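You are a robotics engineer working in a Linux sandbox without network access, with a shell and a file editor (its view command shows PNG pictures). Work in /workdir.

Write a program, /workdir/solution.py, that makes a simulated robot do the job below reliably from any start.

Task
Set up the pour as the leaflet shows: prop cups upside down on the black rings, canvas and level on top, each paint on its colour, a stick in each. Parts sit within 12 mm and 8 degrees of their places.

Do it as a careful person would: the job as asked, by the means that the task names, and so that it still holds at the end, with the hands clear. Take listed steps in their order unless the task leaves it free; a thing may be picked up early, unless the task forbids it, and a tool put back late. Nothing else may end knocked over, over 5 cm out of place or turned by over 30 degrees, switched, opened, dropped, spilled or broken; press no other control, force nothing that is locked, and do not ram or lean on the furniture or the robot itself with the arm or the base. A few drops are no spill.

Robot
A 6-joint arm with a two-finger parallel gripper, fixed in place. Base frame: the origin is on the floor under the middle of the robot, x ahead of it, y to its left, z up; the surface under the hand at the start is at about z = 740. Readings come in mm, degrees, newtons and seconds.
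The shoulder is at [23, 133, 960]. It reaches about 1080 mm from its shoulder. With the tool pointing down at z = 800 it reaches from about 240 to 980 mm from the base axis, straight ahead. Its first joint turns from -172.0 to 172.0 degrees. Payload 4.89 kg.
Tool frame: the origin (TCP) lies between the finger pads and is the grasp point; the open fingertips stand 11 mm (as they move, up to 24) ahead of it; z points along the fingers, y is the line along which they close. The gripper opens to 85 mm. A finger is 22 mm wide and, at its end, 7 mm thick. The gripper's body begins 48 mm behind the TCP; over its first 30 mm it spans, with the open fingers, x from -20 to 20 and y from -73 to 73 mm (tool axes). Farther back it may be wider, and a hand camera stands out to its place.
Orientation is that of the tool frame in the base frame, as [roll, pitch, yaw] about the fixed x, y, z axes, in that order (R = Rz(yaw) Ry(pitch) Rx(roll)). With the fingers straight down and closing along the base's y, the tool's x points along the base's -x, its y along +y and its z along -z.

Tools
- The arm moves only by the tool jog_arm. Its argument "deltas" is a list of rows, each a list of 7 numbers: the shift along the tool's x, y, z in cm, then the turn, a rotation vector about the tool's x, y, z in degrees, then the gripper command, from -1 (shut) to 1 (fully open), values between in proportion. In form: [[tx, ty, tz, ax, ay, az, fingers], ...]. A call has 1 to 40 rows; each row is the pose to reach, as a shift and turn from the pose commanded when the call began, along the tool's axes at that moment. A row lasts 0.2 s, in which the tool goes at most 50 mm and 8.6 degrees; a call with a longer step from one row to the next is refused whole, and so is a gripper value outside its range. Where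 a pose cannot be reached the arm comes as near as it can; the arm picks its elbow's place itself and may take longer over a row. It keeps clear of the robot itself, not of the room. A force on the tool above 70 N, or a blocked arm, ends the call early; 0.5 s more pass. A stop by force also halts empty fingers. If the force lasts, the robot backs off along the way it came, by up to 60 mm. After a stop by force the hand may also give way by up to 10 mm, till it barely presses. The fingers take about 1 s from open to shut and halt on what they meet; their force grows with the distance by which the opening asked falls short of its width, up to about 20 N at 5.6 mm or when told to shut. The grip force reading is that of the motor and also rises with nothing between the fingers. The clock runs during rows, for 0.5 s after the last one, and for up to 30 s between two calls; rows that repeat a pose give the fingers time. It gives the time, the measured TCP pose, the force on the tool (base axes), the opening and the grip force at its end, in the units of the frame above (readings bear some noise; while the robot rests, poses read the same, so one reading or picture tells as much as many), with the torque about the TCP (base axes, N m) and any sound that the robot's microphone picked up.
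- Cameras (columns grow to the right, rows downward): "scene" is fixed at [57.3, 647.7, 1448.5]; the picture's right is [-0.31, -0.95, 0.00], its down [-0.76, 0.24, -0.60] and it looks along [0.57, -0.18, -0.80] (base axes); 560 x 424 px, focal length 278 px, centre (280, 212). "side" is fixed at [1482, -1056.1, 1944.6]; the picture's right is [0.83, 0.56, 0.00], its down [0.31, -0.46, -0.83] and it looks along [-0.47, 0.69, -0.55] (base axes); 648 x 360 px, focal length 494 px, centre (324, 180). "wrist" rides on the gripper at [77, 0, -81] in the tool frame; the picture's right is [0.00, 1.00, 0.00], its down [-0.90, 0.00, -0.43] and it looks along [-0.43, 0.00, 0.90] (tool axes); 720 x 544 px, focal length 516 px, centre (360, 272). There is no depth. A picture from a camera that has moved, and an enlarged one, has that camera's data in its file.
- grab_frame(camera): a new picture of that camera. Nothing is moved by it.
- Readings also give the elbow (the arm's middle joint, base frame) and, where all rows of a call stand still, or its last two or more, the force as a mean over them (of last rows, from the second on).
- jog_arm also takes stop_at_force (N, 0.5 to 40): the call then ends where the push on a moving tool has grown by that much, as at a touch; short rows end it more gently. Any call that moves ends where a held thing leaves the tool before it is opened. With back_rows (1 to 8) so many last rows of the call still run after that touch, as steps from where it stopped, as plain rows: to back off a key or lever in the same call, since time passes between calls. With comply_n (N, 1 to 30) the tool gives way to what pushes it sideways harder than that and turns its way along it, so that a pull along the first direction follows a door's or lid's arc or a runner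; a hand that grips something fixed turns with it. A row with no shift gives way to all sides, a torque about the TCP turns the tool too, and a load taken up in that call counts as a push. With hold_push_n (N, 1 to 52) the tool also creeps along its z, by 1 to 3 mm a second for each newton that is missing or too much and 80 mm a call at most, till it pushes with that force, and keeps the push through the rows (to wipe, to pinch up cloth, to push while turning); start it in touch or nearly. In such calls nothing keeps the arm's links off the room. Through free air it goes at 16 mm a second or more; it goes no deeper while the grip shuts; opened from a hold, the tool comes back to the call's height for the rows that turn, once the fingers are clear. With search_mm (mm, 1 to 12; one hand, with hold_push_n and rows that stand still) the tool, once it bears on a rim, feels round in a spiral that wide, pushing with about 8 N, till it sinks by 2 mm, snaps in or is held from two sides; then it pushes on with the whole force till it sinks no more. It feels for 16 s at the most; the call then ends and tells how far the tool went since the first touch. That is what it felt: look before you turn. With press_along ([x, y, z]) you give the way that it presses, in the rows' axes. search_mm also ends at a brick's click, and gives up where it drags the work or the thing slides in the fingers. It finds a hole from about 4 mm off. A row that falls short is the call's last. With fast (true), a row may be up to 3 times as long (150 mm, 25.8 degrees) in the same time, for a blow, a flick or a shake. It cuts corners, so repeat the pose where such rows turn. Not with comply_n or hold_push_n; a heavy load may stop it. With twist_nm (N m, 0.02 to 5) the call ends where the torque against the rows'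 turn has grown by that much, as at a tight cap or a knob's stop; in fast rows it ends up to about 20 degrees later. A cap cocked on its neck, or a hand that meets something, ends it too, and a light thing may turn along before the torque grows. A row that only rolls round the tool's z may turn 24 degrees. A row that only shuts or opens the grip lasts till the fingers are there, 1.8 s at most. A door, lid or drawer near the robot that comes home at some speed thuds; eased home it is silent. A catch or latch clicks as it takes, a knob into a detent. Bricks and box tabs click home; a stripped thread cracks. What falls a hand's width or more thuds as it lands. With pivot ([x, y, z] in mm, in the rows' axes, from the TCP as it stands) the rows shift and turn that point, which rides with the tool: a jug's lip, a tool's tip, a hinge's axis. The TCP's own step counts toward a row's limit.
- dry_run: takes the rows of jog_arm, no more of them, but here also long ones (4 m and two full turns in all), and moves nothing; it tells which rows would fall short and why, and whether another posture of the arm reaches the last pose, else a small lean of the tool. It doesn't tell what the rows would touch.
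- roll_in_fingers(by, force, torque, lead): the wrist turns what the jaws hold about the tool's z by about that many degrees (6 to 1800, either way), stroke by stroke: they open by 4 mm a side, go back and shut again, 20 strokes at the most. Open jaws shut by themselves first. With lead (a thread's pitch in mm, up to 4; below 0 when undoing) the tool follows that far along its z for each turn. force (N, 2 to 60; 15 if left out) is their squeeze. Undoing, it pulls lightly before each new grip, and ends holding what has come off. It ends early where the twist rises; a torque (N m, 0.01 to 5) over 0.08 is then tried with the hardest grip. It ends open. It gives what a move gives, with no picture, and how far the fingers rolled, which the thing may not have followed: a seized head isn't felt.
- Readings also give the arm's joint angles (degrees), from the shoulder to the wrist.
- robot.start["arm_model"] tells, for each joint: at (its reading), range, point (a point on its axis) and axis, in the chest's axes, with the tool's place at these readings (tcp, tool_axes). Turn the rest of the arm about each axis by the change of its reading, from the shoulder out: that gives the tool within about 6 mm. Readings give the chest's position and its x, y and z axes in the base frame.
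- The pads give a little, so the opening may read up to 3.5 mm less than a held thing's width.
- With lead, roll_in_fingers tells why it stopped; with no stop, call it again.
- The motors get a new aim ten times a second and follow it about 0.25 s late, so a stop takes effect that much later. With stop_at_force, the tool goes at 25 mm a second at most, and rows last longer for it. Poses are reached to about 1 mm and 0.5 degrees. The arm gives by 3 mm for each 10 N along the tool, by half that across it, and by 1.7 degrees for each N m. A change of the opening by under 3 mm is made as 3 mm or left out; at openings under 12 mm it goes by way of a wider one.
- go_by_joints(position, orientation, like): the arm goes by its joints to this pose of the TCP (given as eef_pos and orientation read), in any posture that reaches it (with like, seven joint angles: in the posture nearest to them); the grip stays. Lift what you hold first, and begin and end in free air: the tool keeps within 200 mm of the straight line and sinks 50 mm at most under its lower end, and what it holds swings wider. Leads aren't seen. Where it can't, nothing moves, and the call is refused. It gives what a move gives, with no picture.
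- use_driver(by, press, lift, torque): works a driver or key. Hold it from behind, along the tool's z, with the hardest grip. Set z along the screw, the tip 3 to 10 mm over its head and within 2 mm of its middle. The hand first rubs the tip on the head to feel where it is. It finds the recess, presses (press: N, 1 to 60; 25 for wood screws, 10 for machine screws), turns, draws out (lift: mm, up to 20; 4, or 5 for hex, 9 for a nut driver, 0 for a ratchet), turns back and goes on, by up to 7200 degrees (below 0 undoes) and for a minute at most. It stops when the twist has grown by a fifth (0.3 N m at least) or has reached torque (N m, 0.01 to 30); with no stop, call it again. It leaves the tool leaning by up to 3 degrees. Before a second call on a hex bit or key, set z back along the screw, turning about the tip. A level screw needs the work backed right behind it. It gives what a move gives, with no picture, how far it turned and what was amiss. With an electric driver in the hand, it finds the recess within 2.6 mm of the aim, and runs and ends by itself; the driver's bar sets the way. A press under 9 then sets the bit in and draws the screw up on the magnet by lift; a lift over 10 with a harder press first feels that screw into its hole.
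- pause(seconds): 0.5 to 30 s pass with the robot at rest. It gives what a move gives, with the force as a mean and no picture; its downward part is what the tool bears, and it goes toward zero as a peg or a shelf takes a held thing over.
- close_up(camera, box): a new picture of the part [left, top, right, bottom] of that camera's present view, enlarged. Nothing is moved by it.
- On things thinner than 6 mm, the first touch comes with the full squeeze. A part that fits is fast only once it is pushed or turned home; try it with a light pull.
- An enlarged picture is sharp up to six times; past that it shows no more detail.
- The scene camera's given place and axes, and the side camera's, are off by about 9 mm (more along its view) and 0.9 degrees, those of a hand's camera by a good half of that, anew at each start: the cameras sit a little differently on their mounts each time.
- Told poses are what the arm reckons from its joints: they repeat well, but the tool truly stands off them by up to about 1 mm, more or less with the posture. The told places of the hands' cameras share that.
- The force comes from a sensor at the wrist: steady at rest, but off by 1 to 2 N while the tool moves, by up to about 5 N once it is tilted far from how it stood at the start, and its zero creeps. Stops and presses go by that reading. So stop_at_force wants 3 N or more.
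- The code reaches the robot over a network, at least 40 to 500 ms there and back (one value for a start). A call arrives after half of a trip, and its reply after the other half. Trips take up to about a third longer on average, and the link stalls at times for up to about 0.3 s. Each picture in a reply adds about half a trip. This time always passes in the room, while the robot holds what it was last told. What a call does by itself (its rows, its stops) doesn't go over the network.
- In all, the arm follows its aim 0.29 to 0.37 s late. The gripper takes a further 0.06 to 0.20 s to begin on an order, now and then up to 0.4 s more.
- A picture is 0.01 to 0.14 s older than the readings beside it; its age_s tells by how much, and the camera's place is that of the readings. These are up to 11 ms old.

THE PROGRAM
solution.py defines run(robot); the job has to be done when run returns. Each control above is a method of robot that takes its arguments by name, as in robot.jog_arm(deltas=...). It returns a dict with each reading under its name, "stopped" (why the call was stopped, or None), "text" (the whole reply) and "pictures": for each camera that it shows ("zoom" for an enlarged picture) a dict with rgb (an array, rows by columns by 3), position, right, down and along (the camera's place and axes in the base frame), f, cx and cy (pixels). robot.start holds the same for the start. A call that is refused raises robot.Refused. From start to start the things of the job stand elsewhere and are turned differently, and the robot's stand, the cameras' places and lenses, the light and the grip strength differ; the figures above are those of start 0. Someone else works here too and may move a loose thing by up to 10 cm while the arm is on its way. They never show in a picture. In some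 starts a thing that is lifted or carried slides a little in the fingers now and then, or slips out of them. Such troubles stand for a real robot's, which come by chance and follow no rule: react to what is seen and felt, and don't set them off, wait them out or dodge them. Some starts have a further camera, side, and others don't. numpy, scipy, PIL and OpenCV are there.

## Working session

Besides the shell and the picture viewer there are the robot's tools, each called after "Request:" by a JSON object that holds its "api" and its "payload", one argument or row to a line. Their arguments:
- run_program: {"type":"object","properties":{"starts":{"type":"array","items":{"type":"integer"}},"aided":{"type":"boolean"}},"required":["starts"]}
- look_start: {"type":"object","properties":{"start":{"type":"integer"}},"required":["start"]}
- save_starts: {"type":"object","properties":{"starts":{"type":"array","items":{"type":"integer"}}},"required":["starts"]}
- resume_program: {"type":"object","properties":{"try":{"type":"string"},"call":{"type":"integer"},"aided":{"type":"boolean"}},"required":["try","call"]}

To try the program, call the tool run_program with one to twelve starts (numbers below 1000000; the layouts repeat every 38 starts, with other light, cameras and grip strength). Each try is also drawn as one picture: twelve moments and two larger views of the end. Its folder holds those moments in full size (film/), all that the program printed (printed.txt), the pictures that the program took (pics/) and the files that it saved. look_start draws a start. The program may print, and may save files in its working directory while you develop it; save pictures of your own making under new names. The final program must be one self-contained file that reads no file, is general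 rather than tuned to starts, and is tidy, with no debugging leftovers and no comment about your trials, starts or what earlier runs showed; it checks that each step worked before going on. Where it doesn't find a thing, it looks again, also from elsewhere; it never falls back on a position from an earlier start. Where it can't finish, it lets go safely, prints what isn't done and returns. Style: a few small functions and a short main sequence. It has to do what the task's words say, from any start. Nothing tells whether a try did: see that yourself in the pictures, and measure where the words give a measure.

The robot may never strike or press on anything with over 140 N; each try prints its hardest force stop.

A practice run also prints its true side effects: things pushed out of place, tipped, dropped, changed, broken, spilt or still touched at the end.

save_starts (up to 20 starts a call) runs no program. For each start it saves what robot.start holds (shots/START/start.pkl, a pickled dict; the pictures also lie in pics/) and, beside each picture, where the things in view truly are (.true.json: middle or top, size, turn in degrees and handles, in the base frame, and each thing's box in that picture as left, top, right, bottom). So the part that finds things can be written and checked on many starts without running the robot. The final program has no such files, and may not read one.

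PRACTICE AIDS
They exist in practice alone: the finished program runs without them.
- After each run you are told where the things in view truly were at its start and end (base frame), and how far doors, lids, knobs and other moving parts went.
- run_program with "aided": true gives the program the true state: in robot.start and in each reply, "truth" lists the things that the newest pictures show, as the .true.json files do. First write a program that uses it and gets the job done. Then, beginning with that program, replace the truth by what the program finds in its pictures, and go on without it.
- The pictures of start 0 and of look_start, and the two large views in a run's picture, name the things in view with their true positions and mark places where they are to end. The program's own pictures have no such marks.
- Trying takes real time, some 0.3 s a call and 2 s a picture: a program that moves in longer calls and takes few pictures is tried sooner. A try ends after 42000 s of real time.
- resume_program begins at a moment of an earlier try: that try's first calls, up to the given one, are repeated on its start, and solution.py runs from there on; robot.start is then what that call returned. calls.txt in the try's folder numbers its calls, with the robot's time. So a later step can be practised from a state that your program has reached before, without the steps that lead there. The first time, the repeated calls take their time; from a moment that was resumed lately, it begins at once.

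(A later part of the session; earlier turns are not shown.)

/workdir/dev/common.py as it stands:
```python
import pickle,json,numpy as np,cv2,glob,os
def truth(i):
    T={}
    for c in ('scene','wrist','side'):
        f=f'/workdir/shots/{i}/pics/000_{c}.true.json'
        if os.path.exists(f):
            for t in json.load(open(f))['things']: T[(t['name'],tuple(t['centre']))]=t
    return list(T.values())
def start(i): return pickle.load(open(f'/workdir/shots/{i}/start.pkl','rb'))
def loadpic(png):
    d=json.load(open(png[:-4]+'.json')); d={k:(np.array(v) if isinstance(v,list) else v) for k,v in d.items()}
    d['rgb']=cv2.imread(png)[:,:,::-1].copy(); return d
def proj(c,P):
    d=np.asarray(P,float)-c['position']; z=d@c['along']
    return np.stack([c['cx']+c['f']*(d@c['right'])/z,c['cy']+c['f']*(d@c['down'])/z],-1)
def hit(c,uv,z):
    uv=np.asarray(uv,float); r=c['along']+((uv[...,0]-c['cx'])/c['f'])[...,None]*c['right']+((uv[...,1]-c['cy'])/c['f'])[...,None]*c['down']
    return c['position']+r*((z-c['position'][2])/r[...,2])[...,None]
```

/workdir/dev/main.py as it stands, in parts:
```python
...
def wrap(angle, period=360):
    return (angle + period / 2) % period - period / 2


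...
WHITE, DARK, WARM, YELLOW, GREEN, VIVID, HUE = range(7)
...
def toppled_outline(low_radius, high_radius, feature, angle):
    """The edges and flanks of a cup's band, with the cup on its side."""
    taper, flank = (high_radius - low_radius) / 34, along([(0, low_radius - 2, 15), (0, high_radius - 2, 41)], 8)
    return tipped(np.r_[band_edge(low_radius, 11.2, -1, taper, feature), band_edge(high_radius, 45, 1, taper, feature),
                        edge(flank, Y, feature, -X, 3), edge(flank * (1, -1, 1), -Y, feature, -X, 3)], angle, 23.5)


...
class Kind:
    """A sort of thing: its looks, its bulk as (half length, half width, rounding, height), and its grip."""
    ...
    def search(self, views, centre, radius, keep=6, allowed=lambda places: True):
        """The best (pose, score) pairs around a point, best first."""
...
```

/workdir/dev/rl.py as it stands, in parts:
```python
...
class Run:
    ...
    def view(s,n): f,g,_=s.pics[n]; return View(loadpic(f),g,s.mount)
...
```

```bash
cd /workdir && sed -n 800,1200p dev/main.py
```

```text
    p = grip_point(part, part.pose, R)
    arm.move(at(p, arm.p[2]), R, part.kind.entry_gap)
    if not arm.move(p, step=10, stop_at_force=5):
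        return False
    arm.grip(part.form.grip_gap)
    return arm.holds()


def let_go(arm, gap):
    arm.grip(gap)
    arm.move(above(arm.p), step=15)


def carry(bench, part, first, last, stop):
    """Carries the held part to its stopover, or else its goal, and sets it down; tells whether it is at its goal."""
    arm, target = bench.arm, bench.goal(part) if stop is None else stop
    p, part.pose[3] = grip_point(part, target, down(*last)), first[0]
    bench.travel(p + 14 * UP, *last, arm.gap, part)
    part.toppled = part.toppled and stop is not None
    if not arm.holds():
        part.pose[:3] = at(arm.p, bench.ground(arm.p))
        return False
    arm.move(p + 14 * UP, step=15)
    arm.move(p - UP, step=1.5, stop_at_force=3)
    part.pose = target
    return stop is None


def put(bench, part):
    """Looks over the way and brings a cup or the level to its place, until a close look finds it there."""
    arrived = False
    for _ in range(TRIES + 3):
        if not arrived:
            bench.overlook([part.pose, bench.goal(part)], 400)
        first, last, stop = hover(bench, part)
        if bench.in_place(part, 5) or bench.place_is_taken(part):
            return
        arrived = take(bench.arm, part, down(*first)) and carry(bench, part, first, last, stop)
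        let_go(bench.arm, part.kind.entry_gap)
        if not arrived:
            bench.seek(part)
    raise Unfinished(f'the {part.name} does not stay in its place')


def misplaced(bench, parts, tolerance):
    """Looks at the places of these parts from above; returns the parts that are not there."""
    view, seen = bench.overlook([bench.goal(part) for part in parts], 340)
    for part in parts:
        if part not in seen and not bench.track(part, view):
            bench.seek(part)
    return [part for part in parts if not bench.in_place(part, tolerance)]


def put_all(bench, kind):
    """Puts the parts of a kind in their places, until one look finds them all there."""
    parts = left = bench.every(kind)
    for _ in range(TRIES):
        for part in left:
            put(bench, part)
        left = misplaced(bench, parts, 7)
        if not left:
            return
    raise Unfinished(f'the {left[0].name} does not stay in its place')


# ---------------------------------------------------------------- canvas

def overhang(bench, canvas):
    """How far the canvas lies to the left of its block's middle."""
    return (canvas.pose - bench.every(BLOCK)[0].pose)[:3] @ unit(bench.away(canvas.pose) + 90)


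def slide_canvas(bench):
    """Pushes the canvas along its block, off the tray and far enough for a finger to pass under it."""
    arm, canvas = bench.arm, bench.every(CANVAS)[0]
    for _ in range(TRIES):
        bench.face(canvas)
        if overhang(bench, canvas) > 17:
            return
        heading = bench.away(canvas.pose) + 90
        touch = at(canvas.pose[:3] - unit(heading) * 112.5, BLOCK_TOP + 15)
        bench.travel(at(touch - unit(heading) * 10, HOVER), heading, 0, OPEN)
        if arm.move(touch - unit(heading) * 10, step=10, stop_at_force=5):
            arm.move(touch + unit(heading) * (22 - overhang(bench, canvas)), step=4, stop_at_force=10)
            canvas.pose[:2] += (arm.p - touch)[:2]
            arm.move(arm.p - unit(heading) * 6)
        arm.move(at(arm.p, HOVER))
    raise Unfinished('the canvas does not slide on its block')


def jaws(bench, pose, offset, skew, tilt, lift, gap, depth=24):
    """The hand on the canvas's near edge, which rests on the lower pad, lifted by so much."""
    heading = bench.away(pose)
    R = down(heading, 90 - tilt) * Rotation.from_euler('ZY', [90, skew], degrees=True)
    rest = pose[:3] - unit(heading) * 76 + unit(heading + 90) * offset + UP * lift
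    return rest + R.apply([0, gap / 2, depth - fingertip(gap)]), R, gap


def plan_canvas_grip(bench, canvas, goal):
    """A place on the near edge, beside the block, and the least skew with which the arm gets there."""
    for skew in range(0, 41, 5):
        offset = 54 - overhang(bench, canvas) + skew / 4 if canvas.pose[2] < PROP_TOP else 0
        poses = [jaws(bench, pose, offset, skew, 8, lift, OPEN, depth)
                 for pose in (canvas.pose, goal) for lift, depth in ((90, -30), (-3, -30), (-3, 24), (60, 24))]
        if all(bench.arm.reaches(p, R, HAND_LEVEL) for p, R, _ in poses) and bench.arm.can_follow(poses):
            return offset, skew
    raise Unfinished('the canvas is out of reach')


def take_canvas(bench, pose, grip):
    """Slides the hand over the canvas's near edge and shuts it while rising; tells whether the canvas is held."""
    arm, (front, R, _) = bench.arm, jaws(bench, pose, *grip, 8, -3, OPEN, -20)
    if not (arm.follow([(at(front, 910), R, OPEN), (front, R, OPEN)], 25)
            and arm.follow([jaws(bench, pose, *grip, 8, -3, OPEN)], 8, stop_at_force=6)):
        return False
    arm.follow([jaws(bench, pose, *grip, 8, min(20, 2.3 * k - 3), OPEN - 5 * k) for k in range(1, 14)])
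    arm.move(jaws(bench, pose, *grip, 8, 20, 17)[0], gap=0)
    arm.grip(0)
    return arm.holds(17)


def carry_canvas(bench, canvas, goal):
    """Lays the canvas on the props with a level hand, and backs out."""
    arm, grip = bench.arm, plan_canvas_grip(bench, canvas, goal)
    if take_canvas(bench, canvas.pose, grip):
        over_props, R, _ = jaws(bench, goal, *grip, 5, 45, 17, 22)
        if arm.move(at(arm.p, 850), step=10) and arm.move(over_props, R, step=20, turn=4) and arm.holds():
            arm.move(over_props - 24 * UP, step=10)
            arm.move(over_props - 33 * UP, step=1, stop_at_force=3)
        elif arm.holds():
            raise Unfinished('the way is blocked')
        canvas.pose = min(canvas.pose, goal.copy(), key=lambda pose: apart(pose, arm.p))
    if not arm.gap:
        arm.follow([(arm.p + UP * max(0, k - 8), arm.R, 17 + 4 * k) for k in range(1, 12)])
    arm.move(arm.p - arm.R.apply(UP) * 45, step=10)
    p, turn = arm.forward(HAND_LEVEL)[:2]
    arm.follow([(at(arm.p, 880), arm.R, arm.gap), (p, Rotation.from_matrix(turn), OPEN)])


def lay_canvas(bench):
    arm, canvas, halfway = bench.arm, bench.every(CANVAS)[0], .6 * HAND_DOWN + .4 * HAND_LEVEL
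    for _ in range(TRIES):
        if canvas.pose[2] == BLOCK_TOP:
            slide_canvas(bench)
        for hidden in bench.every(PROP) + [bench.tray]:
            hidden.tracked = False
        bench.travel(at(unit(55) * 520, 1120), 55, 0, OPEN)
        arm.swing(halfway, HAND_LEVEL)
        carry_canvas(bench, canvas, bench.goal(canvas))
        arm.swing(halfway, HAND_DOWN)
        bench.face(canvas)
        if bench.in_place(canvas, 7):
            canvas.tracked = False
            return
    raise Unfinished('the canvas does not lie square on the props')


# ---------------------------------------------------------------- sticks

def draw_stick(bench, cup):
    """Draws the next stick out of the holder; returns it and the hand's lean against it, if it is held."""
    arm, holder = bench.arm, bench.every(HOLDER)[0]
    bench.full_slots.sort(key=lambda slot: apart(riding(holder.pose, slot), bench.tray.pose))
    stick, heading = bench.sticks()[0], bench.away(holder.pose)
    lean = next((lean for lean in range(8, 41, 4) if arm.reaches(at(stick.pose, 925), down(heading, lean))
                 and arm.reaches(at(cup.pose[:3] + 30 * unit(bench.away()), 900), down(bench.away(), lean - 20))), 40)
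    p = above(grip_point(stick, stick.pose, down(heading, lean)))
    bench.travel(p, heading, lean, 50)
    arm.move(p)
    stick.pose, score = STICK.search([bench.look()[0]], stick.pose, 9, 1)[0]
    if score > SURE and take(arm, stick, arm.R) and arm.holds(10) and arm.move(arm.p + UP * 45, step=10):
        stick.pose[2] += 45
        del bench.full_slots[0]
        return stick, lean


def count_sticks(bench):
    holder = bench.every(HOLDER)[0]
    view = bench.face(holder)
    bench.full_slots = [slot for slot in SLOTS if STICK.search([view], riding(holder.pose, slot), 6, 1)[0][1] > SURE]


def find_fallen_stick(bench, places):
    """The two ends of a stick near one of these places that is neither in the holder nor set in a cup."""
    tops = ([stick.pose[:3] + 114 * UP for stick in bench.sticks()]
            + [placed(stick_ends(54), stick.pose)[1] for stick in bench.every(STIRRER)])
    for place in places:
        views = [bench.inspect(at(place, TABLE), 380, turn)[0] for turn in (70, 0, -70)]
        found = [(score, placed(stick_ends(pitch), pose)) for pitch, kind in FALLEN.items()
                 for pose, score in kind.search(views, at(place, TABLE + 2), 140, 4)]
        for score, ends in sorted(found, key=lambda pair: -pair[0]):
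            if score > .48 and all(np.linalg.norm(ends[1] - top) > 22 for top in tops):
                return ends
    raise Unfinished('a stick that fell cannot be found')


def pinches(bench, ends):
    """Each way to pinch a fallen stick near an end, so that a hand leaning by at most 52 degrees holds it upright."""
    for length, (foot, top) in product((104, 84), (ends[::1], ends[::-1])):
        axis = (top - foot) / 114
        spot, slant = foot + axis * length, np.degrees(np.arccos(axis[2]))
        leans = [lean for lean in range(-48, 41, 8) if 0 <= lean + slant <= 52]
        grip = Part('stick', STICK, np.r_[at(spot, max(spot[2], 763)) - 102 * UP, 0])
        for heading, lean in islice(bench.stances(grip, grip.pose, [bearing(axis)], leans), 1):
            yield foot, at(spot, max(spot[2], 754)) - 10 * down(heading, lean).apply(UP), heading, lean, slant


def pick_up_stick(bench, ends, choice):
    """Pinches a fallen stick; returns it and the hand's lean against it, if it is held."""
    arm, ways = bench.arm, list(pinches(bench, ends))
    if not ways:
        raise Unfinished('a stick that fell is out of reach')
    foot, p, heading, lean, slant = ways[choice % len(ways)]
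    bench.travel(above(p), heading, lean, STICK.entry_gap)
    arm.move(above(p))
    if arm.move(p + 16 * UP, step=10, stop_at_force=5):
        for gap in (15, 7, 0):
            arm.move(p, step=1.5, stop_at_force=4)
            arm.grip(gap)
        if arm.holds():
            return Part('stick', STICK, np.r_[foot, 0]), lean + slant


def stand_stick(bench, stick, lean, cup):
    """Lowers the held stick into a cup and leans it on the rim; tells whether it is seen there."""
    arm, heading, across = bench.arm, bench.away(), unit(bench.tray.pose[3] + 90)
    foot, sense = arm.R.inv().apply(stick.pose[:3] - arm.p), np.sign(across @ unit(heading))

    def holding(rise, tilt):
        R = down(heading, min(lean - sense * tilt, 56))
        return cup.pose[:3] + UP * (3 + rise) - 11 * across - R.apply(foot), R, 0

    if not bench.travel(holding(68, 0)[0], heading, lean, 0, stick):
        return False
    arm.follow([holding(68, 0), holding(14, 0)], 15)
    arm.follow([holding(14 - 2 * k, 5 * k) for k in range(1, 5)])
    arm.follow([holding(0, 20)], 1, stop_at_force=3)
    arm.grip(30)
    arm.move(arm.p + UP * 40, gap=60, step=15)
    expected = riding(np.r_[cup.pose[:3], bench.tray.pose[3]], 22 * Y)
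    for look in (bench.look, partial(bench.inspect, cup.pose, 330)):
        pose, score = STIRRER.search([look()[0]], expected, 12)[0]
        if score > SURE:
            bench.parts.append(Part('stick', STIRRER, pose, False))
            return True
    return False


def add_stick(bench, cup):
    """Gets a stick into the cup: a fallen one if there is any, else the next from the holder."""
    places = [cup.pose, bench.every(HOLDER)[0].pose]
    for attempt in range(TRIES + 2):
        if len(bench.full_slots) + len(bench.every(STIRRER)) < len(SLOTS):
            held = pick_up_stick(bench, find_fallen_stick(bench, places), attempt - 1)
        else:
            held = draw_stick(bench, cup)
        if held and stand_stick(bench, *held, cup):
            return
        places.insert(0, bench.arm.p)
        let_go(bench.arm, STICK.entry_gap)
        count_sticks(bench)
    raise Unfinished('a stick does not stay in its cup')


def add_sticks(bench):
    for cup in bench.every(PAINT):
        add_stick(bench, cup)


# ---------------------------------------------------------------- the job

def look_over(bench):
    """A last look at the canvas and the level, and at the paints with their sticks."""
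    wrong = misplaced(bench, bench.every(CANVAS) + bench.every(LEVEL), 11) + misplaced(bench, bench.every(PAINT), 11)
    view = bench.photo()
    wrong += [stick for stick in bench.every(STIRRER) if STIRRER.search([view], stick.pose, 6, 1)[0][1] < SURE]
    if wrong:
        raise Unfinished(f"these are out of place: {', '.join(part.name for part in wrong)}")


def withdraw(arm):
    """Sets down whatever is still held and takes the hand clear."""
    if arm.gap < 55 and arm.holds():
        arm.move(at(arm.p, TABLE + 25), step=5, stop_at_force=3)
        arm.grip(arm.reply['finger_gap'] + 20)
    arm.move(arm.p - arm.R.apply(UP) * 50, step=15)
    arm.move(at(arm.p * .9, max(arm.p[2], 1000)))


STEPS = {'finding the parts': survey,
         'making room at the rings': slide_canvas,
         'props on the rings': partial(put_all, kind=PROP),
         'canvas on the props': lay_canvas,
         'level on the canvas': partial(put_all, kind=LEVEL),
         'paints on their colours': partial(put_all, kind=PAINT),
         'a stick in each paint': add_sticks,
         'last look': look_over}


def run(robot):
    bench, to_do = Bench(robot), list(STEPS)
    try:
        for name, step in STEPS.items():
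            step(bench)
            to_do.remove(name)
        print('The pour is set up.')
    except (Unfinished, robot.Refused) as trouble:
        print(f"Stopped because {trouble}. Not done: {'; '.join(to_do)}.")
    withdraw(bench.arm)
```

```bash
cd /workdir && ls; ls dev; cat dev/rl.py; cat dev/lost.py; cat dev/drop.py; cat dev/bdrop.sh; cat dev/drops.py; cat dev/build.sh
```

```text
dev
pics
runs
shots
solution.py
start0
bare.py
base.py
bdrop.sh
build.sh
canv.py
common.py
data.py
drop.py
drops.py
ed.py
ev.py
fake.py
fakeall.sh
forms.py
grips.py
gripsum.py
gripx.py
harness.py
head.py
hue.py
hue2.py
hue3.py
inject.py
kin2.py
kin3.py
kin_test.py
layouts.pkl
leaf.png
leaf2.png
lost.py
m_scene_0.png
m_scene_12.png
m_scene_24.png
m_scene_36.png
m_wrist_0.png
m_wrist_12.png
m_wrist_24.png
m_wrist_36.png
main.py
main_v029.py
main_v032.py
main_v033.py
main_v034.py
main_v042.py
main_v043.py
main_v049.py
montage.py
mounts.pkl
plot.py
proto.py
proto2.py
rl.py
route.py
see.py
see0.py
shots.py
slips.py
stats.py
sum.py
t.png
t1.py
t2.py
t3.py
t4.py
t5.py
tile.py
top.py
top2.sh
topple.py
trk.py
import sys,re,glob,json; sys.path.insert(0,'/workdir/dev')
import numpy as np,cv2
from main import *
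from common import loadpic
np.set_printoptions(precision=1,suppress=True,linewidth=200)
def vec(l,k=0): return np.array(re.findall(r'\[([^]]*)\]',l)[k].split(),float)
class Run:
    def __init__(s,name):
        s.d=glob.glob('/workdir/runs/'+name)[0]; s.L=open(s.d+'/log.txt').read().split('\n')
        s.mount=[vec(l) for l in s.L if l.startswith('  mount')][0]
        files=sorted(f for f in glob.glob(s.d+'/pics/*_wrist.png') if '000_' not in f); s.pics={}; gap=85; k=0
        for l in s.L:
            m=re.search(r' g([\d.]+)/',l)
            if m: gap=float(m.group(1))
            if ' PIC ' in l and k<len(files): s.pics[int(l.split()[0])]=(files[k],gap,l); k+=1
    def view(s,n): f,g,_=s.pics[n]; return View(loadpic(f),g,s.mount)
    def file(s,n): return s.pics[n][0]
    def parts(s): return [(l[7:l.index('[')-1],vec(l)) for l in s.L if l.startswith('  part')]
def draw(v,items,im=None):
    im=v.picture['rgb'][:,:,::-1].copy() if im is None else im
    for outline,pose in items:
        P=placed(outline[:,:3],pose); F=placed(outline[:,6:9],pose*(0,0,0,1))
        for p,f,u in zip(P,F,v.pixel(P)):
            if f@(v.eye-p)>0: cv2.circle(im,tuple(int(round(x)) for x in np.clip(u,-9,9999)),2,(0,255,0),-1)
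    return im
def tile(ims,cols=2,w=640,out='/tmp/t.png'):
    ims=[cv2.resize(i,(w,int(w*i.shape[0]/i.shape[1])),interpolation=cv2.INTER_AREA) for i in ims]
    while len(ims)%cols: ims.append(ims[0]*0)
    cv2.imwrite(out,np.vstack([np.hstack(ims[j:j+cols]) for j in range(0,len(ims),cols)]))
from rl import *
import pickle,os
def mk(n,k,x,y,z,yaw=0): return Part(n,k,np.array([x,y,z,yaw],float))
def setup(s):
    fs=sorted(f for f in glob.glob('/workdir/runs/049_start%d/pics/*_wrist.png'%s) if '/000_' not in f)
    b=Bench.__new__(Bench)
    if s==192:
        b.tray=mk('tray',TRAY,464,410,744,-45)
        P=[mk('prop',PROP,x,y,744) for x,y in ((423,372),(386,570),(503,452),(304,488))]+[mk('canvas',CANVAS,407,470,800,-44),mk('level',LEVEL,403,470,817,-45),mk('paint',PAINT,579,114,740),mk('paint',PAINT,488,314,744),mk('paint',PAINT,546,257,744),mk('holder',HOLDER,840,242,740,-46),mk('block',BLOCK,209,566,740,-62)]
        c=mk('lost',PAINT,561,388,744); true=(678,218); ns=('261','264','268','270','273','277','279','282')
    else:
        b.tray=mk('tray',TRAY,430,435,744,-45)
        P=[mk('prop',PROP,272,513,744),mk('prop',PROP,359,765,740),mk('prop',PROP,386,864,740),mk('canvas',CANVAS,173,608,780,-42),mk('level',LEVEL,617,529,740,72),mk('holder',HOLDER,790,224,740,-39),mk('block',BLOCK,189,594,740,-42)]+[mk('paint',PAINT,x,y,740) for x,y in ((670,97),(591,160),(698,189),(775,57))]
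        c=mk('lost',PROP,365,615,744); true=(377,627); ns=('084','088','090','094','096','100','102','105','108','111')
    b.parts=[b.tray]+P+[c]
    f='/tmp/mount%d.pkl'%s
    if not os.path.exists(f): pickle.dump(calibrate([View(loadpic(f),85,np.zeros(6)) for f in fs[:8]],b.tray.pose)[0],open(f,'wb'))
    b.mount=pickle.load(open(f,'rb')); V={}
    for n in ns:
        pic=loadpic([f for f in fs if n+'_wrist' in f][0]); V[n]=View(pic,85 if pic['position'][2]>990 else 68,b.mount)
    return b,c,true,V
if __name__=='__main__':
  for s in (192,195):
    b,c,true,V=setup(s); print(s,b.mount)
    for n,v in V.items():
        o=[]
        for name,forms in (('U',[c.kind]),('T',[TOPPLED[c.kind]]),('P',PERCHED[c.kind])):
            F=sorted([(sc,p) for f in forms for p,sc in f.search([v],at(true,744),330,12)],key=lambda t:-t[0])
            t=[sc for sc,p in F if apart(p,true)<25]; w=[(sc,p) for sc,p in F if apart(p,true)>=25 and not b.look_alike(c,[v],p)]
            o.append('%s true %s false %s'%(name,'%.2f'%t[0] if t else ' -  ','%.2f@%d,%d'%(w[0][0],*w[0][1][:2]) if w else '-'))
        print(n,'z%d'%v.eye[2],' | '.join(o),flush=True)


# ---- drop injection: lets go of cups in mid-carry, mostly near the tray's lip
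_carry, _follow, _g = carry, Arm.follow, None
def carry(bench, part, first, last, stop):
    global _g
    arm = bench.arm
    if _g is None: _g = np.random.default_rng(int(abs(arm.robot.start['eef_pos'][0]) * 10) + SEED)
    if not hasattr(part, 'done') and _g.random() < DROP.get(part.name, 0): arm.drop = bench, part
    part.done = True
    return _carry(bench, part, first, last, stop)
def _follow2(arm, poses, *a, **k):
    bench, part = arm.__dict__.pop('drop', (None, None))
    if part is None: return _follow(arm, poses, *a, **k)
    on = [i for i, q in enumerate(poses) if bench.tray.covers(q[0])]; gap = arm.gap
    i = on[0] + int(_g.integers(-3, 2)) if on and _g.random() < .75 else int(_g.integers(2, len(poses)))
    i = min(max(i, 2), len(poses) - 1); end = len(poses) if _g.random() < .5 else i + 4
    print('  TOPPLE', part.name, _f(poses[i][0]), 'to end' if end == len(poses) else '', file=_L)
    _follow(arm, poses[:i] + [(p, R, 66) for p, R, _ in poses[i:end]], *a, **k)
    _follow(arm, [(arm.p + 45 * UP, arm.R, 66), (arm.p + 50 * UP, arm.R, gap)])
    arm.note(arm.robot.pause(seconds=1)); part.dropped = True
    return False
Arm.follow = _follow2
_put = put
def put(bench, part):
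    try: _put(bench, part)
    except Unfinished as e: print('  RESULT', e, file=_L); raise
    if part.__dict__.pop('dropped', 0): print('  RESULT ok', file=_L)
_ps = plan_stopover
def plan_stopover(bench, part):
    o = _ps(bench, part); print('  PLAN stop', _f(part.pose), 'STOP', _f(o[0]), _f(o[1]), _f(o[2]), file=_L); return o
del STEPS['a stick in each paint'], STEPS['last look']
cd /workdir; (cat dev/main.py dev/harness.py; echo "DROP={'prop cup':.8,'paint cup':.8,'level':${2:-0}}; SEED=$1"; cat dev/drop.py) > solution.py; python -c "import solution" && rm -f log.txt; echo built
import sys,re,glob
for d in sorted(glob.glob('/workdir/runs/%s*'%sys.argv[1])):
    on=False; n=0; res=[]
    for l in open(d+'/log.txt').read().split('\n'):
        m=re.match(r'(\d+) ',l)
        if m: n=int(m.group(1))
        if l.startswith('  TOPPLE') and not on: on=True; n0=n; s=''; name=l.split()[1]
        elif on:
            if 'RESULT' in l: res.append('%s%d:%s%s'%(name[:2],n0,s,'' if 'ok' in l else ' FAIL '+l[9:])); on=False
            elif 'PLAN stop' in l: s+='S'
            elif 'PIC' in l: s+='w' if 'sweep' in l else 's' if 'seek' in l else 'h' if 'hover' in l else 'o'
            elif 'saw' in l and 'TOPPLED' in l and 'T' not in s: s+='T'
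            elif 'take/grip' in l and 'jog25' in l: s+='G'
            elif 'STOP' in l and 'take/move' in l: s+='!'
            if 'crack' in l: s+='(crack)'
    print(d.split('start')[1],' '.join(res))
cd /workdir; cat dev/main.py dev/harness.py > solution.py; python -c "import solution" && rm -f log.txt
```

```bash
cd /workdir && python dev/drops.py 050; grep -n -A70 "TOPPLE prop" runs/050_start179/log.txt | tail -90 | cut -c1-190; cat dev/harness.py
```

```text
179 pr38:sohGh pr79:sssToShShhhGhssswwwwww FAIL the prop cup cannot be found
184 pr38:sohGh pr79:sohGsohshGh pr143:sohGh pr184:sTohGh pa314:sohGh pa376:ssTohGh
192 pr38:sohGh pr79:sTohGh pr141:sTohGsohGh pa250:ssohGh pa293:sohGhhGh pa353:ssTsohGh pa398:sTohGh
195 pr38:sohGsohssshGhsh pr171:ssohGh pr214:sohGhhGh pa322:sohGh pa363:sssoTShGsohGh pa429:sohGh pa470:sohGh
314-      truth short stir stick [950.0 196.0 803.0] 110.0 [114.0, 10.0, 2.0]
315-      truth canvas rest block [278.0 580.0 760.0] -58.0 [70.0, 135.0, 40.0]
316-    saw prop cup [386.3 481.1 744.0 320.2] d0.2 s0.56 
317-  RESULT ok
318-69 t193 jog11 put/put/overlook/inspect/travel/_follow2 [339 583 1051] [-180 -0 -130] F [-0.3 -1.0 -0.2] g85.1/0.0  
319-70 PIC put/put/overlook/inspect/look
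320-      truth marked pouring tray [552.0 418.0 746.0] -40.0 [420.0, 240.0, 12.0]
321-      truth empty prop cup [387.0 482.0 772.0] -24.0 [55.0, 54.0, 56.0]
322-      truth empty prop cup [338.0 742.0 768.0] -42.0 [55.0, 54.0, 56.0]
323-      truth empty prop cup [479.0 747.0 768.0] -72.0 [55.0, 54.0, 56.0]
324-      truth empty prop cup [583.0 802.0 768.0] -39.0 [55.0, 54.0, 56.0]
325-      truth oblong blank canvas [267.0 597.0 788.0] -58.0 [203.0, 152.0, 17.0]
326-      truth pocket level [575.0 696.0 754.0] -42.0 [100.0, 18.0, 28.0]
327-      truth pink banded cup [740.0 62.0 768.0] 164.0 [55.0, 54.0, 56.0]
328-      truth short stir stick [911.0 306.0 803.0] -70.0 [114.0, 10.0, 2.0]
329-      truth blue banded cup [677.0 160.0 768.0] -59.0 [55.0, 54.0, 56.0]
330-      truth short stir stick [924.0 268.0 803.0] -70.0 [114.0, 10.0, 2.0]
331-      truth purple banded cup [855.0 32.0 768.0] 7.0 [55.0, 54.0, 56.0]
--
367:  TOPPLE prop cup [422 622 806] 
368-80 t219 jog15 put/put/carry/carry/travel/_follow2 [450 582 809] [180 0 -128] F [-1.9 0.8 5.9] g66.4/2.9  
369-81 t221 jog4 put/put/carry/carry/travel/_follow2 [450 582 856] [-180 0 -128] F [0.0 -0.4 -0.5] g44.8/0.1  
370-82 t223 pau0 put/put/carry/carry/travel/_follow2 [450 582 856] [-180 0 -128] F [-0.6 -0.1 -0.7] g44.8/0.0  
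371-83 t224 jog1 put/put/let_go/grip [450 582 856] [-180 0 -128] F [-0.1 -0.3 -0.7] g68.0/0.1  
372-84 t225 pau0 put/put/let_go/grip [450 582 856] [-180 0 -128] F [-0.1 0.0 -0.4] g68.0/0.0  
373-85 t226 pau0 put/put/let_go/grip [450 582 856] [-180 0 -128] F [-0.4 -0.1 -0.4] g68.0/0.1  
374-86 t228 jog4 put/put/let_go/move/_follow2 [450 582 896] [-180 0 -128] F [-0.5 -0.8 0.2] g68.0/0.1  
375-87 t231 jog8 put/put/seek/inspect/travel/_follow2 [410 531 960] [-180 0 -128] F [0.1 -0.3 -0.1] g84.8/0.0  
376-88 PIC put/put/seek/inspect/look
377-      truth marked pouring tray [555.0 415.0 746.0] -40.0 [420.0, 240.0, 12.0]
378-      truth empty prop cup [389.0 480.0 772.0] -24.0 [55.0, 54.0, 56.0]
379-      truth empty prop cup [436.0 615.0 772.0] -85.0 [55.0, 54.0, 56.0]
380-      truth empty prop cup [479.0 747.0 768.0] -72.0 [55.0, 54.0, 56.0]
381-      truth empty prop cup [583.0 802.0 768.0] -39.0 [55.0, 54.0, 56.0]
382-      truth oblong blank canvas [267.0 597.0 788.0] -58.0 [203.0, 152.0, 17.0]
383-      truth pocket level [575.0 696.0 754.0] -42.0 [100.0, 18.0, 28.0]
384-      truth pink banded cup [740.0 62.0 768.0] 164.0 [55.0, 54.0, 56.0]
385-      truth short stir stick [911.0 306.0 803.0] -70.0 [114.0, 10.0, 2.0]
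386-      truth blue banded cup [677.0 160.0 768.0] -59.0 [55.0, 54.0, 56.0]
387-      truth short stir stick [924.0 268.0 803.0] -70.0 [114.0, 10.0, 2.0]
388-      truth purple banded cup [855.0 32.0 768.0] 7.0 [55.0, 54.0, 56.0]
389-      truth short stir stick [937.0 234.0 803.0] 110.0 [114.0, 10.0, 2.0]
390-      truth teal banded cup [783.0 234.0 768.0] -69.0 [55.0, 54.0, 56.0]
391-      truth short stir stick [950.0 196.0 803.0] 110.0 [114.0, 10.0, 2.0]
392-      truth canvas rest block [278.0 580.0 760.0] -58.0 [70.0, 135.0, 40.0]
393-    saw prop cup [478.3 746.9 740.0 0.0] d0.2 s0.59 
394-    saw level [573.7 695.6 740.0 137.5] d0.2 s0.54 
395-89 t242 jog19 put/put/seek/inspect/travel/_follow2 [486 495 1022] [180 -0 -68] F [-0.5 0.0 -0.1] g84.8/0.1  
396-90 PIC put/put/seek/inspect/look
397-      truth marked pouring tray [555.0 415.0 746.0] -40.0 [420.0, 240.0, 12.0]
398-      truth empty prop cup [389.0 480.0 772.0] -24.0 [55.0, 54.0, 56.0]
399-      truth empty prop cup [436.0 615.0 772.0] -85.0 [55.0, 54.0, 56.0]
400-      truth empty prop cup [479.0 747.0 768.0] -72.0 [55.0, 54.0, 56.0]
401-      truth empty prop cup [583.0 802.0 768.0] -39.0 [55.0, 54.0, 56.0]
402-      truth oblong blank canvas [267.0 597.0 788.0] -58.0 [203.0, 152.0, 17.0]
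403-      truth pocket level [575.0 696.0 754.0] -42.0 [100.0, 18.0, 28.0]
404-      truth pink banded cup [740.0 62.0 768.0] 164.0 [55.0, 54.0, 56.0]
405-      truth short stir stick [911.0 306.0 803.0] -70.0 [114.0, 10.0, 2.0]
406-      truth blue banded cup [677.0 160.0 768.0] -59.0 [55.0, 54.0, 56.0]
407-      truth short stir stick [924.0 268.0 803.0] -70.0 [114.0, 10.0, 2.0]
408-      truth purple banded cup [855.0 32.0 768.0] 7.0 [55.0, 54.0, 56.0]
409-      truth short stir stick [937.0 234.0 803.0] 110.0 [114.0, 10.0, 2.0]
410-      truth teal banded cup [783.0 234.0 768.0] -69.0 [55.0, 54.0, 56.0]
411-      truth short stir stick [950.0 196.0 803.0] 110.0 [114.0, 10.0, 2.0]
412-      truth canvas rest block [278.0 580.0 760.0] -58.0 [70.0, 135.0, 40.0]
413-    saw canvas [266.4 596.3 780.0 122.4] d0.5 s0.60 
414-    saw prop cup [389.2 479.8 744.0 320.2] d3.2 s0.42 
415-    saw prop cup [478.1 747.0 740.0 0.0] d0.2 s0.53 
416-91 t257 jog33 put/put/seek/inspect/travel/_follow2 [355 595 1024] [180 0 172] F [0.2 -0.5 0.6] g84.8/0.1  
417-92 PIC put/put/seek/inspect/look
418-      truth marked pouring tray [555.0 415.0 746.0] -40.0 [420.0, 240.0, 12.0]
419-      truth empty prop cup [389.0 480.0 772.0] -24.0 [55.0, 54.0, 56.0]
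420-      truth empty prop cup [436.0 615.0 772.0] -85.0 [55.0, 54.0, 56.0]
421-      truth empty prop cup [479.0 747.0 768.0] -72.0 [55.0, 54.0, 56.0]
422-      truth empty prop cup [583.0 802.0 768.0] -39.0 [55.0, 54.0, 56.0]
423-      truth oblong blank canvas [267.0 597.0 788.0] -58.0 [203.0, 152.0, 17.0]
424-      truth pocket level [575.0 696.0 754.0] -42.0 [100.0, 18.0, 28.0]
425-      truth pink banded cup [740.0 62.0 768.0] 164.0 [55.0, 54.0, 56.0]
426-      truth short stir stick [911.0 306.0 803.0] -70.0 [114.0, 10.0, 2.0]
427-      truth blue banded cup [677.0 160.0 768.0] -59.0 [55.0, 54.0, 56.0]
428-      truth short stir stick [924.0 268.0 803.0] -70.0 [114.0, 10.0, 2.0]
429-      truth purple banded cup [855.0 32.0 768.0] 7.0 [55.0, 54.0, 56.0]
430-      truth short stir stick [937.0 234.0 803.0] 110.0 [114.0, 10.0, 2.0]
431-      truth teal banded cup [783.0 234.0 768.0] -69.0 [55.0, 54.0, 56.0]
432-      truth short stir stick [950.0 196.0 803.0] 110.0 [114.0, 10.0, 2.0]
433-      truth canvas rest block [278.0 580.0 760.0] -58.0 [70.0, 135.0, 40.0]
434-    saw prop cup [388.9 480.2 744.0 320.2] d0.5 s0.36 
435-    saw prop cup TOPPLED [438.9 618.7 740.0 145.6] d37.8 s0.41 JUMP
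436-    saw prop cup [478.1 747.0 740.0 0.0] d0.0 s0.50 
437-    saw level [573.4 696.3 740.0 135.8] d0.8 s0.51 


# ================= dev harness
import traceback as _tb, time as _time
_L = open('log.txt', 'w', buffering=1)
def _f(v, n=0): return '[' + ' '.join('%.*f' % (n, x) for x in v) + ']'
class _Logged:
    def __init__(s, r): s.r, s.start, s.Refused, s.n = r, r.start, r.Refused, 0
    def __getattr__(s, name):
        def call(**kw):
            s.n += 1
            who = '/'.join(f.name for f in _tb.extract_stack()[:-1] if f.name not in ('run', '<module>', 'call', '<listcomp>', 'follow', 'photo', '_look2', 'put_all', 'set_props', 'lay_canvas', 'add_sticks', 'survey') and 'solution' in f.filename)
            try: o = getattr(s.r, name)(**kw)
            except s.Refused as e:
                print(s.n, name, who, 'REFUSED', e, file=_L); raise
            if name == 'grab_frame':
                s.last = o
                print(s.n, 'PIC', who, file=_L)
                for t in o.get('truth') or []: print('      truth', t['name'], _f(t['centre'], 1), t.get('yaw'), t.get('size'), file=_L)
            elif name == 'dry_run': print(s.n, 'DRY', who, o['text'][:150], file=_L)
            else:
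                print(s.n, 't%.0f' % o['t'], name[:3] + str(len(kw.get('deltas', ''))), who, _f(o['eef_pos']), _f(o['orientation']), 'F', _f(o['contact_force'], 1), 'g%.1f/%.1f' % (o['finger_gap'], o['grasp_force']),
                      ('STOP:' + o['stopped'][:70] + (" row's line" if "row's line" in o['stopped'] else '')) if o['stopped'] else '', ('HEARD:' + str(o['heard'])) if o.get('heard') else '', file=_L)
            return o
        return call
_look = Bench.look
def _look2(b):
    before = {p: p.pose.copy() for p in b.parts}
    v, seen = _look(b)
    for p in seen:
        d = apart(before[p], p.pose)
        print("    saw", p.name + (" TOPPLED" if p.toppled else ""), _f(p.pose, 1), 'd%.1f' % d, 's%.2f' % match(p.form.outline, [v], p.pose, 2), 'JUMP' if d > 8 else '', file=_L)
    return v, seen
Bench.look = _look2
_mc = Bench.match_colour
def _mc2(b, cup, views):
    h, i = band_hues(views, cup.pose), b.every(PAINT).index(cup); _mc(b, cup, views); j = b.every(PAINT).index(cup)
    print('    hue', len(h), '%.0f' % (np.median(h) - b.spot_hues[j] if len(h) else 999), i, j, 'SWAP' if i != j and len(views) == 1 else '', file=_L)
Bench.match_colour = _mc2
_survey = survey
def survey(b):
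    t = _time.time(); o = _survey(b)
    print('  mount', _f(b.mount, 1), 'cpu %.0f' % (_time.time() - t), file=_L)
    for p in sorted(b.parts, key=lambda p: p is not b.tray): print('  part', p.name, _f(p.pose, 1), file=_L)
    return o
STEPS['finding the parts'] = survey
_lo = look_over
def look_over(b):
    try: _lo(b)
    finally:
        v = View(b.arm.robot.last['pictures']['wrist'], 85, b.mount)
        print('  FINAL stirrers', _f([STIRRER.search([v], s.pose, 6, 1)[0][1] for s in b.every(STIRRER)], 2), 'off', _f([apart(p.pose, b.goal(p)) for k in (PROP, CANVAS, LEVEL, PAINT) for p in b.every(k)], 1), file=_L)
STEPS['last look'] = look_over
_run = run
def run(robot):
    try: _run(_Logged(robot))
    except Exception:
        print(_tb.format_exc()[-600:])
```

```bash
cd /workdir/dev && cat > lip.py <<'E'
from rl import *
r=Run('050_start179')
ns=[n for n in r.pics if 87<n<115]
print([(n,r.pics[n][2][-30:]) for n in ns])
V={n:r.view(n) for n in ns}
def tp(lo,hi,f,angle,h):
    o=toppled_outline(lo,hi,f,angle); o[:,2]+=h-23.5; return o
for ang in (70,80,90,99,110,120):
  for h in (23.5,28,32):
    k=Kind(tp(26,20.7,WARM,ang,h),symmetry=360)
    s=''
    for name,vs in [(n,[V[n]]) for n in ns[:7]]+[('pool',[V[n] for n in ns[:3]])]:
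        F=k.search(vs,np.array([436,615,740.]),20,6)
        a=max([sc for p,sc in F if abs(wrap(p[3]-145))<60]+[0]); b=max([sc for p,sc in F if abs(wrap(p[3]-325))<60]+[0])
        s+=' %s %.2f/%.2f'%(name,a,b)
    print(ang,h,s)
E
python lip.py
```

```text
[(88, ' PIC put/put/seek/inspect/look'), (90, ' PIC put/put/seek/inspect/look'), (92, ' PIC put/put/seek/inspect/look'), (94, ' put/put/overlook/inspect/look'), (97, '97 PIC put/put/hover/look'), (100, '100 PIC put/put/hover/look'), (103, '103 PIC put/put/hover/look'), (106, '106 PIC put/put/hover/look')]
70 23.5  88 0.33/0.42 90 0.36/0.34 92 0.32/0.61 94 0.32/0.46 97 0.31/0.66 100 0.30/0.67 103 0.28/0.53 pool 0.35/0.36
70 28  88 0.34/0.44 90 0.37/0.35 92 0.32/0.63 94 0.33/0.46 97 0.32/0.69 100 0.34/0.69 103 0.28/0.50 pool 0.36/0.48
70 32  88 0.36/0.45 90 0.36/0.42 92 0.32/0.66 94 0.36/0.46 97 0.34/0.66 100 0.35/0.66 103 0.29/0.55 pool 0.39/0.57
80 23.5  88 0.36/0.49 90 0.43/0.47 92 0.35/0.52 94 0.36/0.51 97 0.34/0.44 100 0.31/0.47 103 0.30/0.33 pool 0.39/0.37
80 28  88 0.37/0.50 90 0.42/0.49 92 0.38/0.55 94 0.38/0.51 97 0.35/0.57 100 0.35/0.56 103 0.29/0.33 pool 0.44/0.50
80 32  88 0.37/0.49 90 0.42/0.49 92 0.37/0.64 94 0.39/0.51 97 0.39/0.67 100 0.40/0.67 103 0.28/0.45 pool 0.46/0.64
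90 23.5  88 0.40/0.44 90 0.45/0.40 92 0.42/0.35 94 0.41/0.44 97 0.40/0.35 100 0.42/0.36 103 0.34/0.27 pool 0.40/0.36
90 28  88 0.41/0.44 90 0.45/0.37 92 0.42/0.38 94 0.42/0.45 97 0.37/0.44 100 0.41/0.44 103 0.36/0.32 pool 0.48/0.42
90 32  88 0.42/0.44 90 0.46/0.39 92 0.41/0.39 94 0.44/0.45 97 0.38/0.46 100 0.39/0.48 103 0.35/0.33 pool 0.50/0.43
99 23.5  88 0.39/0.38 90 0.43/0.35 92 0.46/0.33 94 0.40/0.37 97 0.42/0.32 100 0.45/0.32 103 0.36/0.32 pool 0.38/0.36
99 28  88 0.42/0.38 90 0.43/0.32 92 0.45/0.33 94 0.42/0.38 97 0.38/0.38 100 0.40/0.35 103 0.37/0.35 pool 0.46/0.35
99 32  88 0.43/0.39 90 0.43/0.30 92 0.44/0.33 94 0.42/0.38 97 0.35/0.42 100 0.33/0.42 103 0.33/0.34 pool 0.45/0.34
110 23.5  88 0.37/0.31 90 0.36/0.30 92 0.45/0.27 94 0.34/0.30 97 0.43/0.30 100 0.43/0.30 103 0.32/0.27 pool 0.35/0.27
110 28  88 0.37/0.30 90 0.36/0.32 92 0.45/0.30 94 0.35/0.30 97 0.40/0.35 100 0.41/0.32 103 0.33/0.29 pool 0.40/0.28
110 32  88 0.37/0.31 90 0.34/0.31 92 0.45/0.30 94 0.37/0.30 97 0.33/0.34 100 0.35/0.36 103 0.31/0.31 pool 0.37/0.31
120 23.5  88 0.32/0.27 90 0.31/0.25 92 0.35/0.28 94 0.32/0.27 97 0.41/0.31 100 0.41/0.29 103 0.32/0.44 pool 0.33/0.26
120 28  88 0.32/0.26 90 0.32/0.26 92 0.36/0.29 94 0.33/0.27 97 0.40/0.32 100 0.37/0.35 103 0.32/0.34 pool 0.34/0.27
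120 32  88 0.34/0.26 90 0.32/0.27 92 0.34/0.30 94 0.32/0.26 97 0.37/0.32 100 0.38/0.33 103 0.32/0.35 pool 0.34/0.28
```

```bash
cd /workdir/dev && cp main.py main_v050.py && grep -n "toppled\|TOPPLED" main.py harness.py fake.py drop.py topple.py lost.py | cut -c1-200; cat ed.py; cat fakeall.sh; sed -n 1,200p fake.py
```

```text
main.py:212:def toppled_outline(low_radius, high_radius, feature, angle):
main.py:285:TOPPLED = {kind: Kind(outline, [(30, 28, 0, 56)], 360, grip_height=34, entry_gap=68, grip_gap=45, slant=slant)
main.py:286:           for kind, outline, slant in ((PROP, toppled_outline(26, 20.7, WARM, 99), 92), (PAINT, toppled_outline(20.7, 26, VIVID, 81), 81))}
main.py:432:    toppled: bool = False
main.py:436:        return TOPPLED[self.kind] if self.toppled else self.kind
main.py:472:        return not part.toppled and part.sits_at(self.goal(part), tolerance)
main.py:497:                or any(other.covers(pose, 20 if part.kind in TOPPLED else 0) for other in others))
main.py:505:                part.toppled = form.slant > 0
main.py:510:        """Searches for a part, a cup that does not plainly stand also toppled or tilted; tells whether it is seen."""
main.py:512:        if part.kind not in TOPPLED or seen > PLAIN:
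main.py:515:            self.sight(part, [TOPPLED[part.kind]], views, centre, radius, seen + .1)
main.py:517:        forms = [TOPPLED[part.kind], *PERCHED[part.kind]]
main.py:781:        margins = MARGINS[:2] if part.toppled else MARGINS
main.py:784:        bench.travel(p, heading, lean / 2 if part.toppled and stop is None else lean, max(form.entry_gap, 60))
main.py:818:    part.toppled = part.toppled and stop is not None
harness.py:32:        print("    saw", p.name + (" TOPPLED" if p.toppled else ""), _f(p.pose, 1), 'd%.1f' % d, 's%.2f' % match(p.form.outline, [v], p.pose, 2), 'JUMP' if d > 8 else '', file=_L)
fake.py:72:        if os.environ.get('TOP') and part.kind in TOPPLED:
fake.py:77:            part.pose,part.toppled=q,True
fake.py:80:                T.append('[%s r%d y%d %s]'%(part.name[:3],np.hypot(*q[:2]),wrap(q[3]-bearing(q)),str(e)[:16])); part.pose,part.toppled=old,False
topple.py:11:    if part.kind in TOPPLED and not hasattr(part, 'done') and g.random() < TOPPLE[part.name]:
topple.py:38:    if FORCE and part.toppled and pose is part.pose and not hasattr(part, 'shifted'): return None
topple.py:40:    if o and part.toppled and pose is part.pose: print('  PLAN toppled', _f(part.pose), _f(o[0]), _f(o[1]), file=_L)
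lost.py:27:        for name,forms in (('U',[c.kind]),('T',[TOPPLED[c.kind]]),('P',PERCHED[c.kind])):
class Ed:
    def __init__(s,f='/workdir/dev/main.py'): s.f=f; s.s=open(f).read()
    def __call__(s,a,b):
        assert s.s.count(a)==1,(s.s.count(a),a); s.s=s.s.replace(a,b)
    def between(s,a,z,b):
        assert s.s.count(a)==1,(s.s.count(a),a); i=s.s.index(a); j=s.s.index(z,i+1); s.s=s.s[:i]+b+s.s[j:]
    def save(s): open(s.f,'w').write(s.s)
cd /workdir; export OMP_NUM_THREADS=1 OPENBLAS_NUM_THREADS=1 MALLOC_TRIM_THRESHOLD_=1000000000 MALLOC_MMAP_THRESHOLD_=1000000000
(python dev/fake.py $(seq $1 2 $2) > /tmp/a.txt 2>&1 &  python dev/fake.py $(seq $(($1+1)) 2 $2) > /tmp/b.txt 2>&1; wait); cat /tmp/a.txt /tmp/b.txt | sort -n > /tmp/fake_$1.txt; wc -l < /tmp/fake_$1.txt; grep -E "FAIL|short|Error" /tmp/fake_$1.txt | cut -c1-220
import sys,pickle,time,traceback,io,contextlib,os; sys.path.insert(0,'/workdir/dev')
import numpy as np, main as M
from main import *
from base import Kin
from common import truth,start
np.set_printoptions(precision=0,suppress=True,linewidth=200)
K6=[0,1,3,4,5,6]
LAY=pickle.load(open('/workdir/dev/layouts.pkl','rb'))
K={'tray':TRAY,'canvas':CANVAS,'prop cup':PROP,'paint cup':PAINT,'level':LEVEL,'stick holder':HOLDER,'leaflet':LEAFLET,'block':BLOCK}
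def ring(n,p):
    a,b,r,_=K[n].solids[0]
    return placed(circle(r,0,48)[0] if r else oblong(a,b,0,30)[0],p)
def clear(n,p,P,gap):
    return not any(Part(m,K[m],q).covers(ring(n,p),gap).any() or Part(n,K[n],p).covers(ring(m,q),gap).any() for m,q in P)
def layout(i):
    if i<38: return [(n,p.copy()) for n,p in LAY[i]]
    g=np.random.default_rng(i); gap=float(os.environ.get('GAP',18))
    while True:
        B=LAY[int(g.integers(38))]; tray=B[0][1]+np.r_[g.uniform(-15,15,2),0,g.uniform(-3,3)]; P=[('tray',tray)]
        for k in (1,12,11,10,2,3,4,5,6,7,8,9):
            for _ in range(200):
                O=LAY[int(g.integers(38))]; n,p=O[k]; p=p+np.r_[tray[:2]-O[0][1][:2]+g.uniform(-15,15,2),0,g.uniform(-4,4)]
                if n=='canvas':
                    if clear('block',p,P,22): P+=[(n,p),('block',p-(0,0,40,0))]; break
                elif clear(n,p,P,{'leaflet':30,'level':25}.get(n,gap)) and clear(n,p,[q for q in P if q[0]=='leaflet'],34) and (n=='leaflet' or np.hypot(*p[:2])<{'prop cup':1070,'paint cup':1095}.get(n,1000)): P.append((n,p)); break
            else: break
        else: return P
class Fake:
    class Refused(Exception): pass
    def __init__(s,i):
        s.start=start(i%38); s.k=Kin(s.start); s.q=np.array(s.start['joint angles'])[K6]; s.gap=85; s.notes=[]; s.rows=0; s.spare=np.full(6,999.)
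    def reply(s):
        p,R,_,_=s.k.fk(s.q); g=s.gap
        if g<1: g=17 if abs(R[2,2])<.5 else 10 if p[2]>850 and s.stick else 18
        return dict(eef_pos=p,orientation=Rotation.from_matrix(R).as_euler('xyz',degrees=True),stopped=None,finger_gap=g,grasp_force=5)
    stick=False
    def jog_arm(s,deltas,**kw):
        p0,R0,_,_=s.k.fk(s.q); last=np.zeros(7); assert len(deltas)<=40
        for d in np.array(deltas):
            assert np.linalg.norm(d[:3]-last[:3])<5 and (Rotation.from_rotvec(last[3:6],degrees=True).inv()*Rotation.from_rotvec(d[3:6],degrees=True)).magnitude()<np.radians(8.6); last=d
            p=p0+R0@d[:3]*10; R=R0@Rotation.from_rotvec(d[3:6],degrees=True).as_matrix(); q=s.k.ik(p,R,s.q); s.gap=(d[6]+1)*42.5; s.rows+=1
            if q is None or (q<s.k.range[:,0]).any() or (q>s.k.range[:,1]).any():
                s.notes.append(('short',[f.name for f in traceback.extract_stack()[-5:-2]],p,q)); break
            s.spare=np.minimum(s.spare,np.minimum(q-s.k.range[:,0],s.k.range[:,1]-q)); s.q=q
        return s.reply()
    def dry_run(s,deltas): return dict(text='ok')
    def pause(s,seconds): return s.reply()
    def go_by_joints(s,position,orientation,like): s.q=np.array(like)[K6]; return s.reply()
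def one(i):
    r=Fake(i); L=[]; B=[]
    def survey(b):
        B.append(b); b.sweep(560,1150,10)
        b.parts=[Part(n,K[n],p,n not in('block','leaflet')) for n,p in layout(i)]
        b.tray=b.parts[0]
        for turn in (80,-80):
            h=b.away()+turn; b.travel(at(b.tray.pose[:3]-unit(h)*110,1060),h,0,OPEN)
        Bench.match_colour=lambda *a:None; np.random.seed(i)
        class V: sample=lambda *a:[0]
        assign_places(b,[V()]); c=b.every(PAINT); b.parts=[p for p in b.parts if p.kind is not PAINT]+[c[j] for j in np.random.permutation(4)]
    STEPS['finding the parts']=survey; Bench.photo=lambda s:None; Bench.track=lambda *a:True
    def search(k,v,c,*a): r.stick=True; return [(c.copy(),1)]
    Kind.search=search
    st=M.plan_stopover; jw=M.jaws; tr=Bench.travel; hi=[]
    def stance(b,part):
        t=time.time()
        try: return st(b,part)
        finally: T.append('S%.0f'%(time.time()-t))
    sk=[]
    def jaws(b,pose,off,skew,*a): sk.append(skew); return jw(b,pose,off,skew,*a)
    pt=M.put; g=np.random.default_rng(i); T=[]
    def put(b,part):
        if os.environ.get('TOP') and part.kind in TOPPLED:
            old=part.pose.copy()
            for _ in range(99):
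                t=g.uniform(0,1); q=old*(1-t)+b.goal(part)*t+np.r_[g.uniform(-120,120,2),0,0]; q[2]=b.ground(q); q[3]=g.uniform(0,360)
                if b.over_table(q[:3]) and not any(o.covers(q,31) for o in b.parts if o is not part and o is not b.tray): break
            part.pose,part.toppled=q,True
            try: pt(b,part); T.append('+'); return
            except Unfinished as e:
                T.append('[%s r%d y%d %s]'%(part.name[:3],np.hypot(*q[:2]),wrap(q[3]-bearing(q)),str(e)[:16])); part.pose,part.toppled=old,False
                b.arm.move(at(b.arm.p,900),gap=68)
        pt(b,part)
    M.put=put
    M.plan_stopover=stance; M.jaws=jaws; t0=time.time(); o=io.StringIO()
    with contextlib.redirect_stdout(o): M.run(r)
    M.plan_stopover=st; M.jaws=jw; M.put=pt; L=T or L; L=[''.join(L)] if T else L; o=o.getvalue().strip()
    print(i,'ok' if 'set up' in o else 'FAIL '+o.split('. Not done: ')[0][16:]+' @'+o.split('Not done: ')[1].split(';')[0],'%.0fs'%(time.time()-t0),'skew',sk[-1:],' '.join(dict.fromkeys(L)),r.notes[:1] or '',flush=True)
    return B[0]
if __name__=='__main__':
    for i in map(int,sys.argv[1:]): one(i)
```

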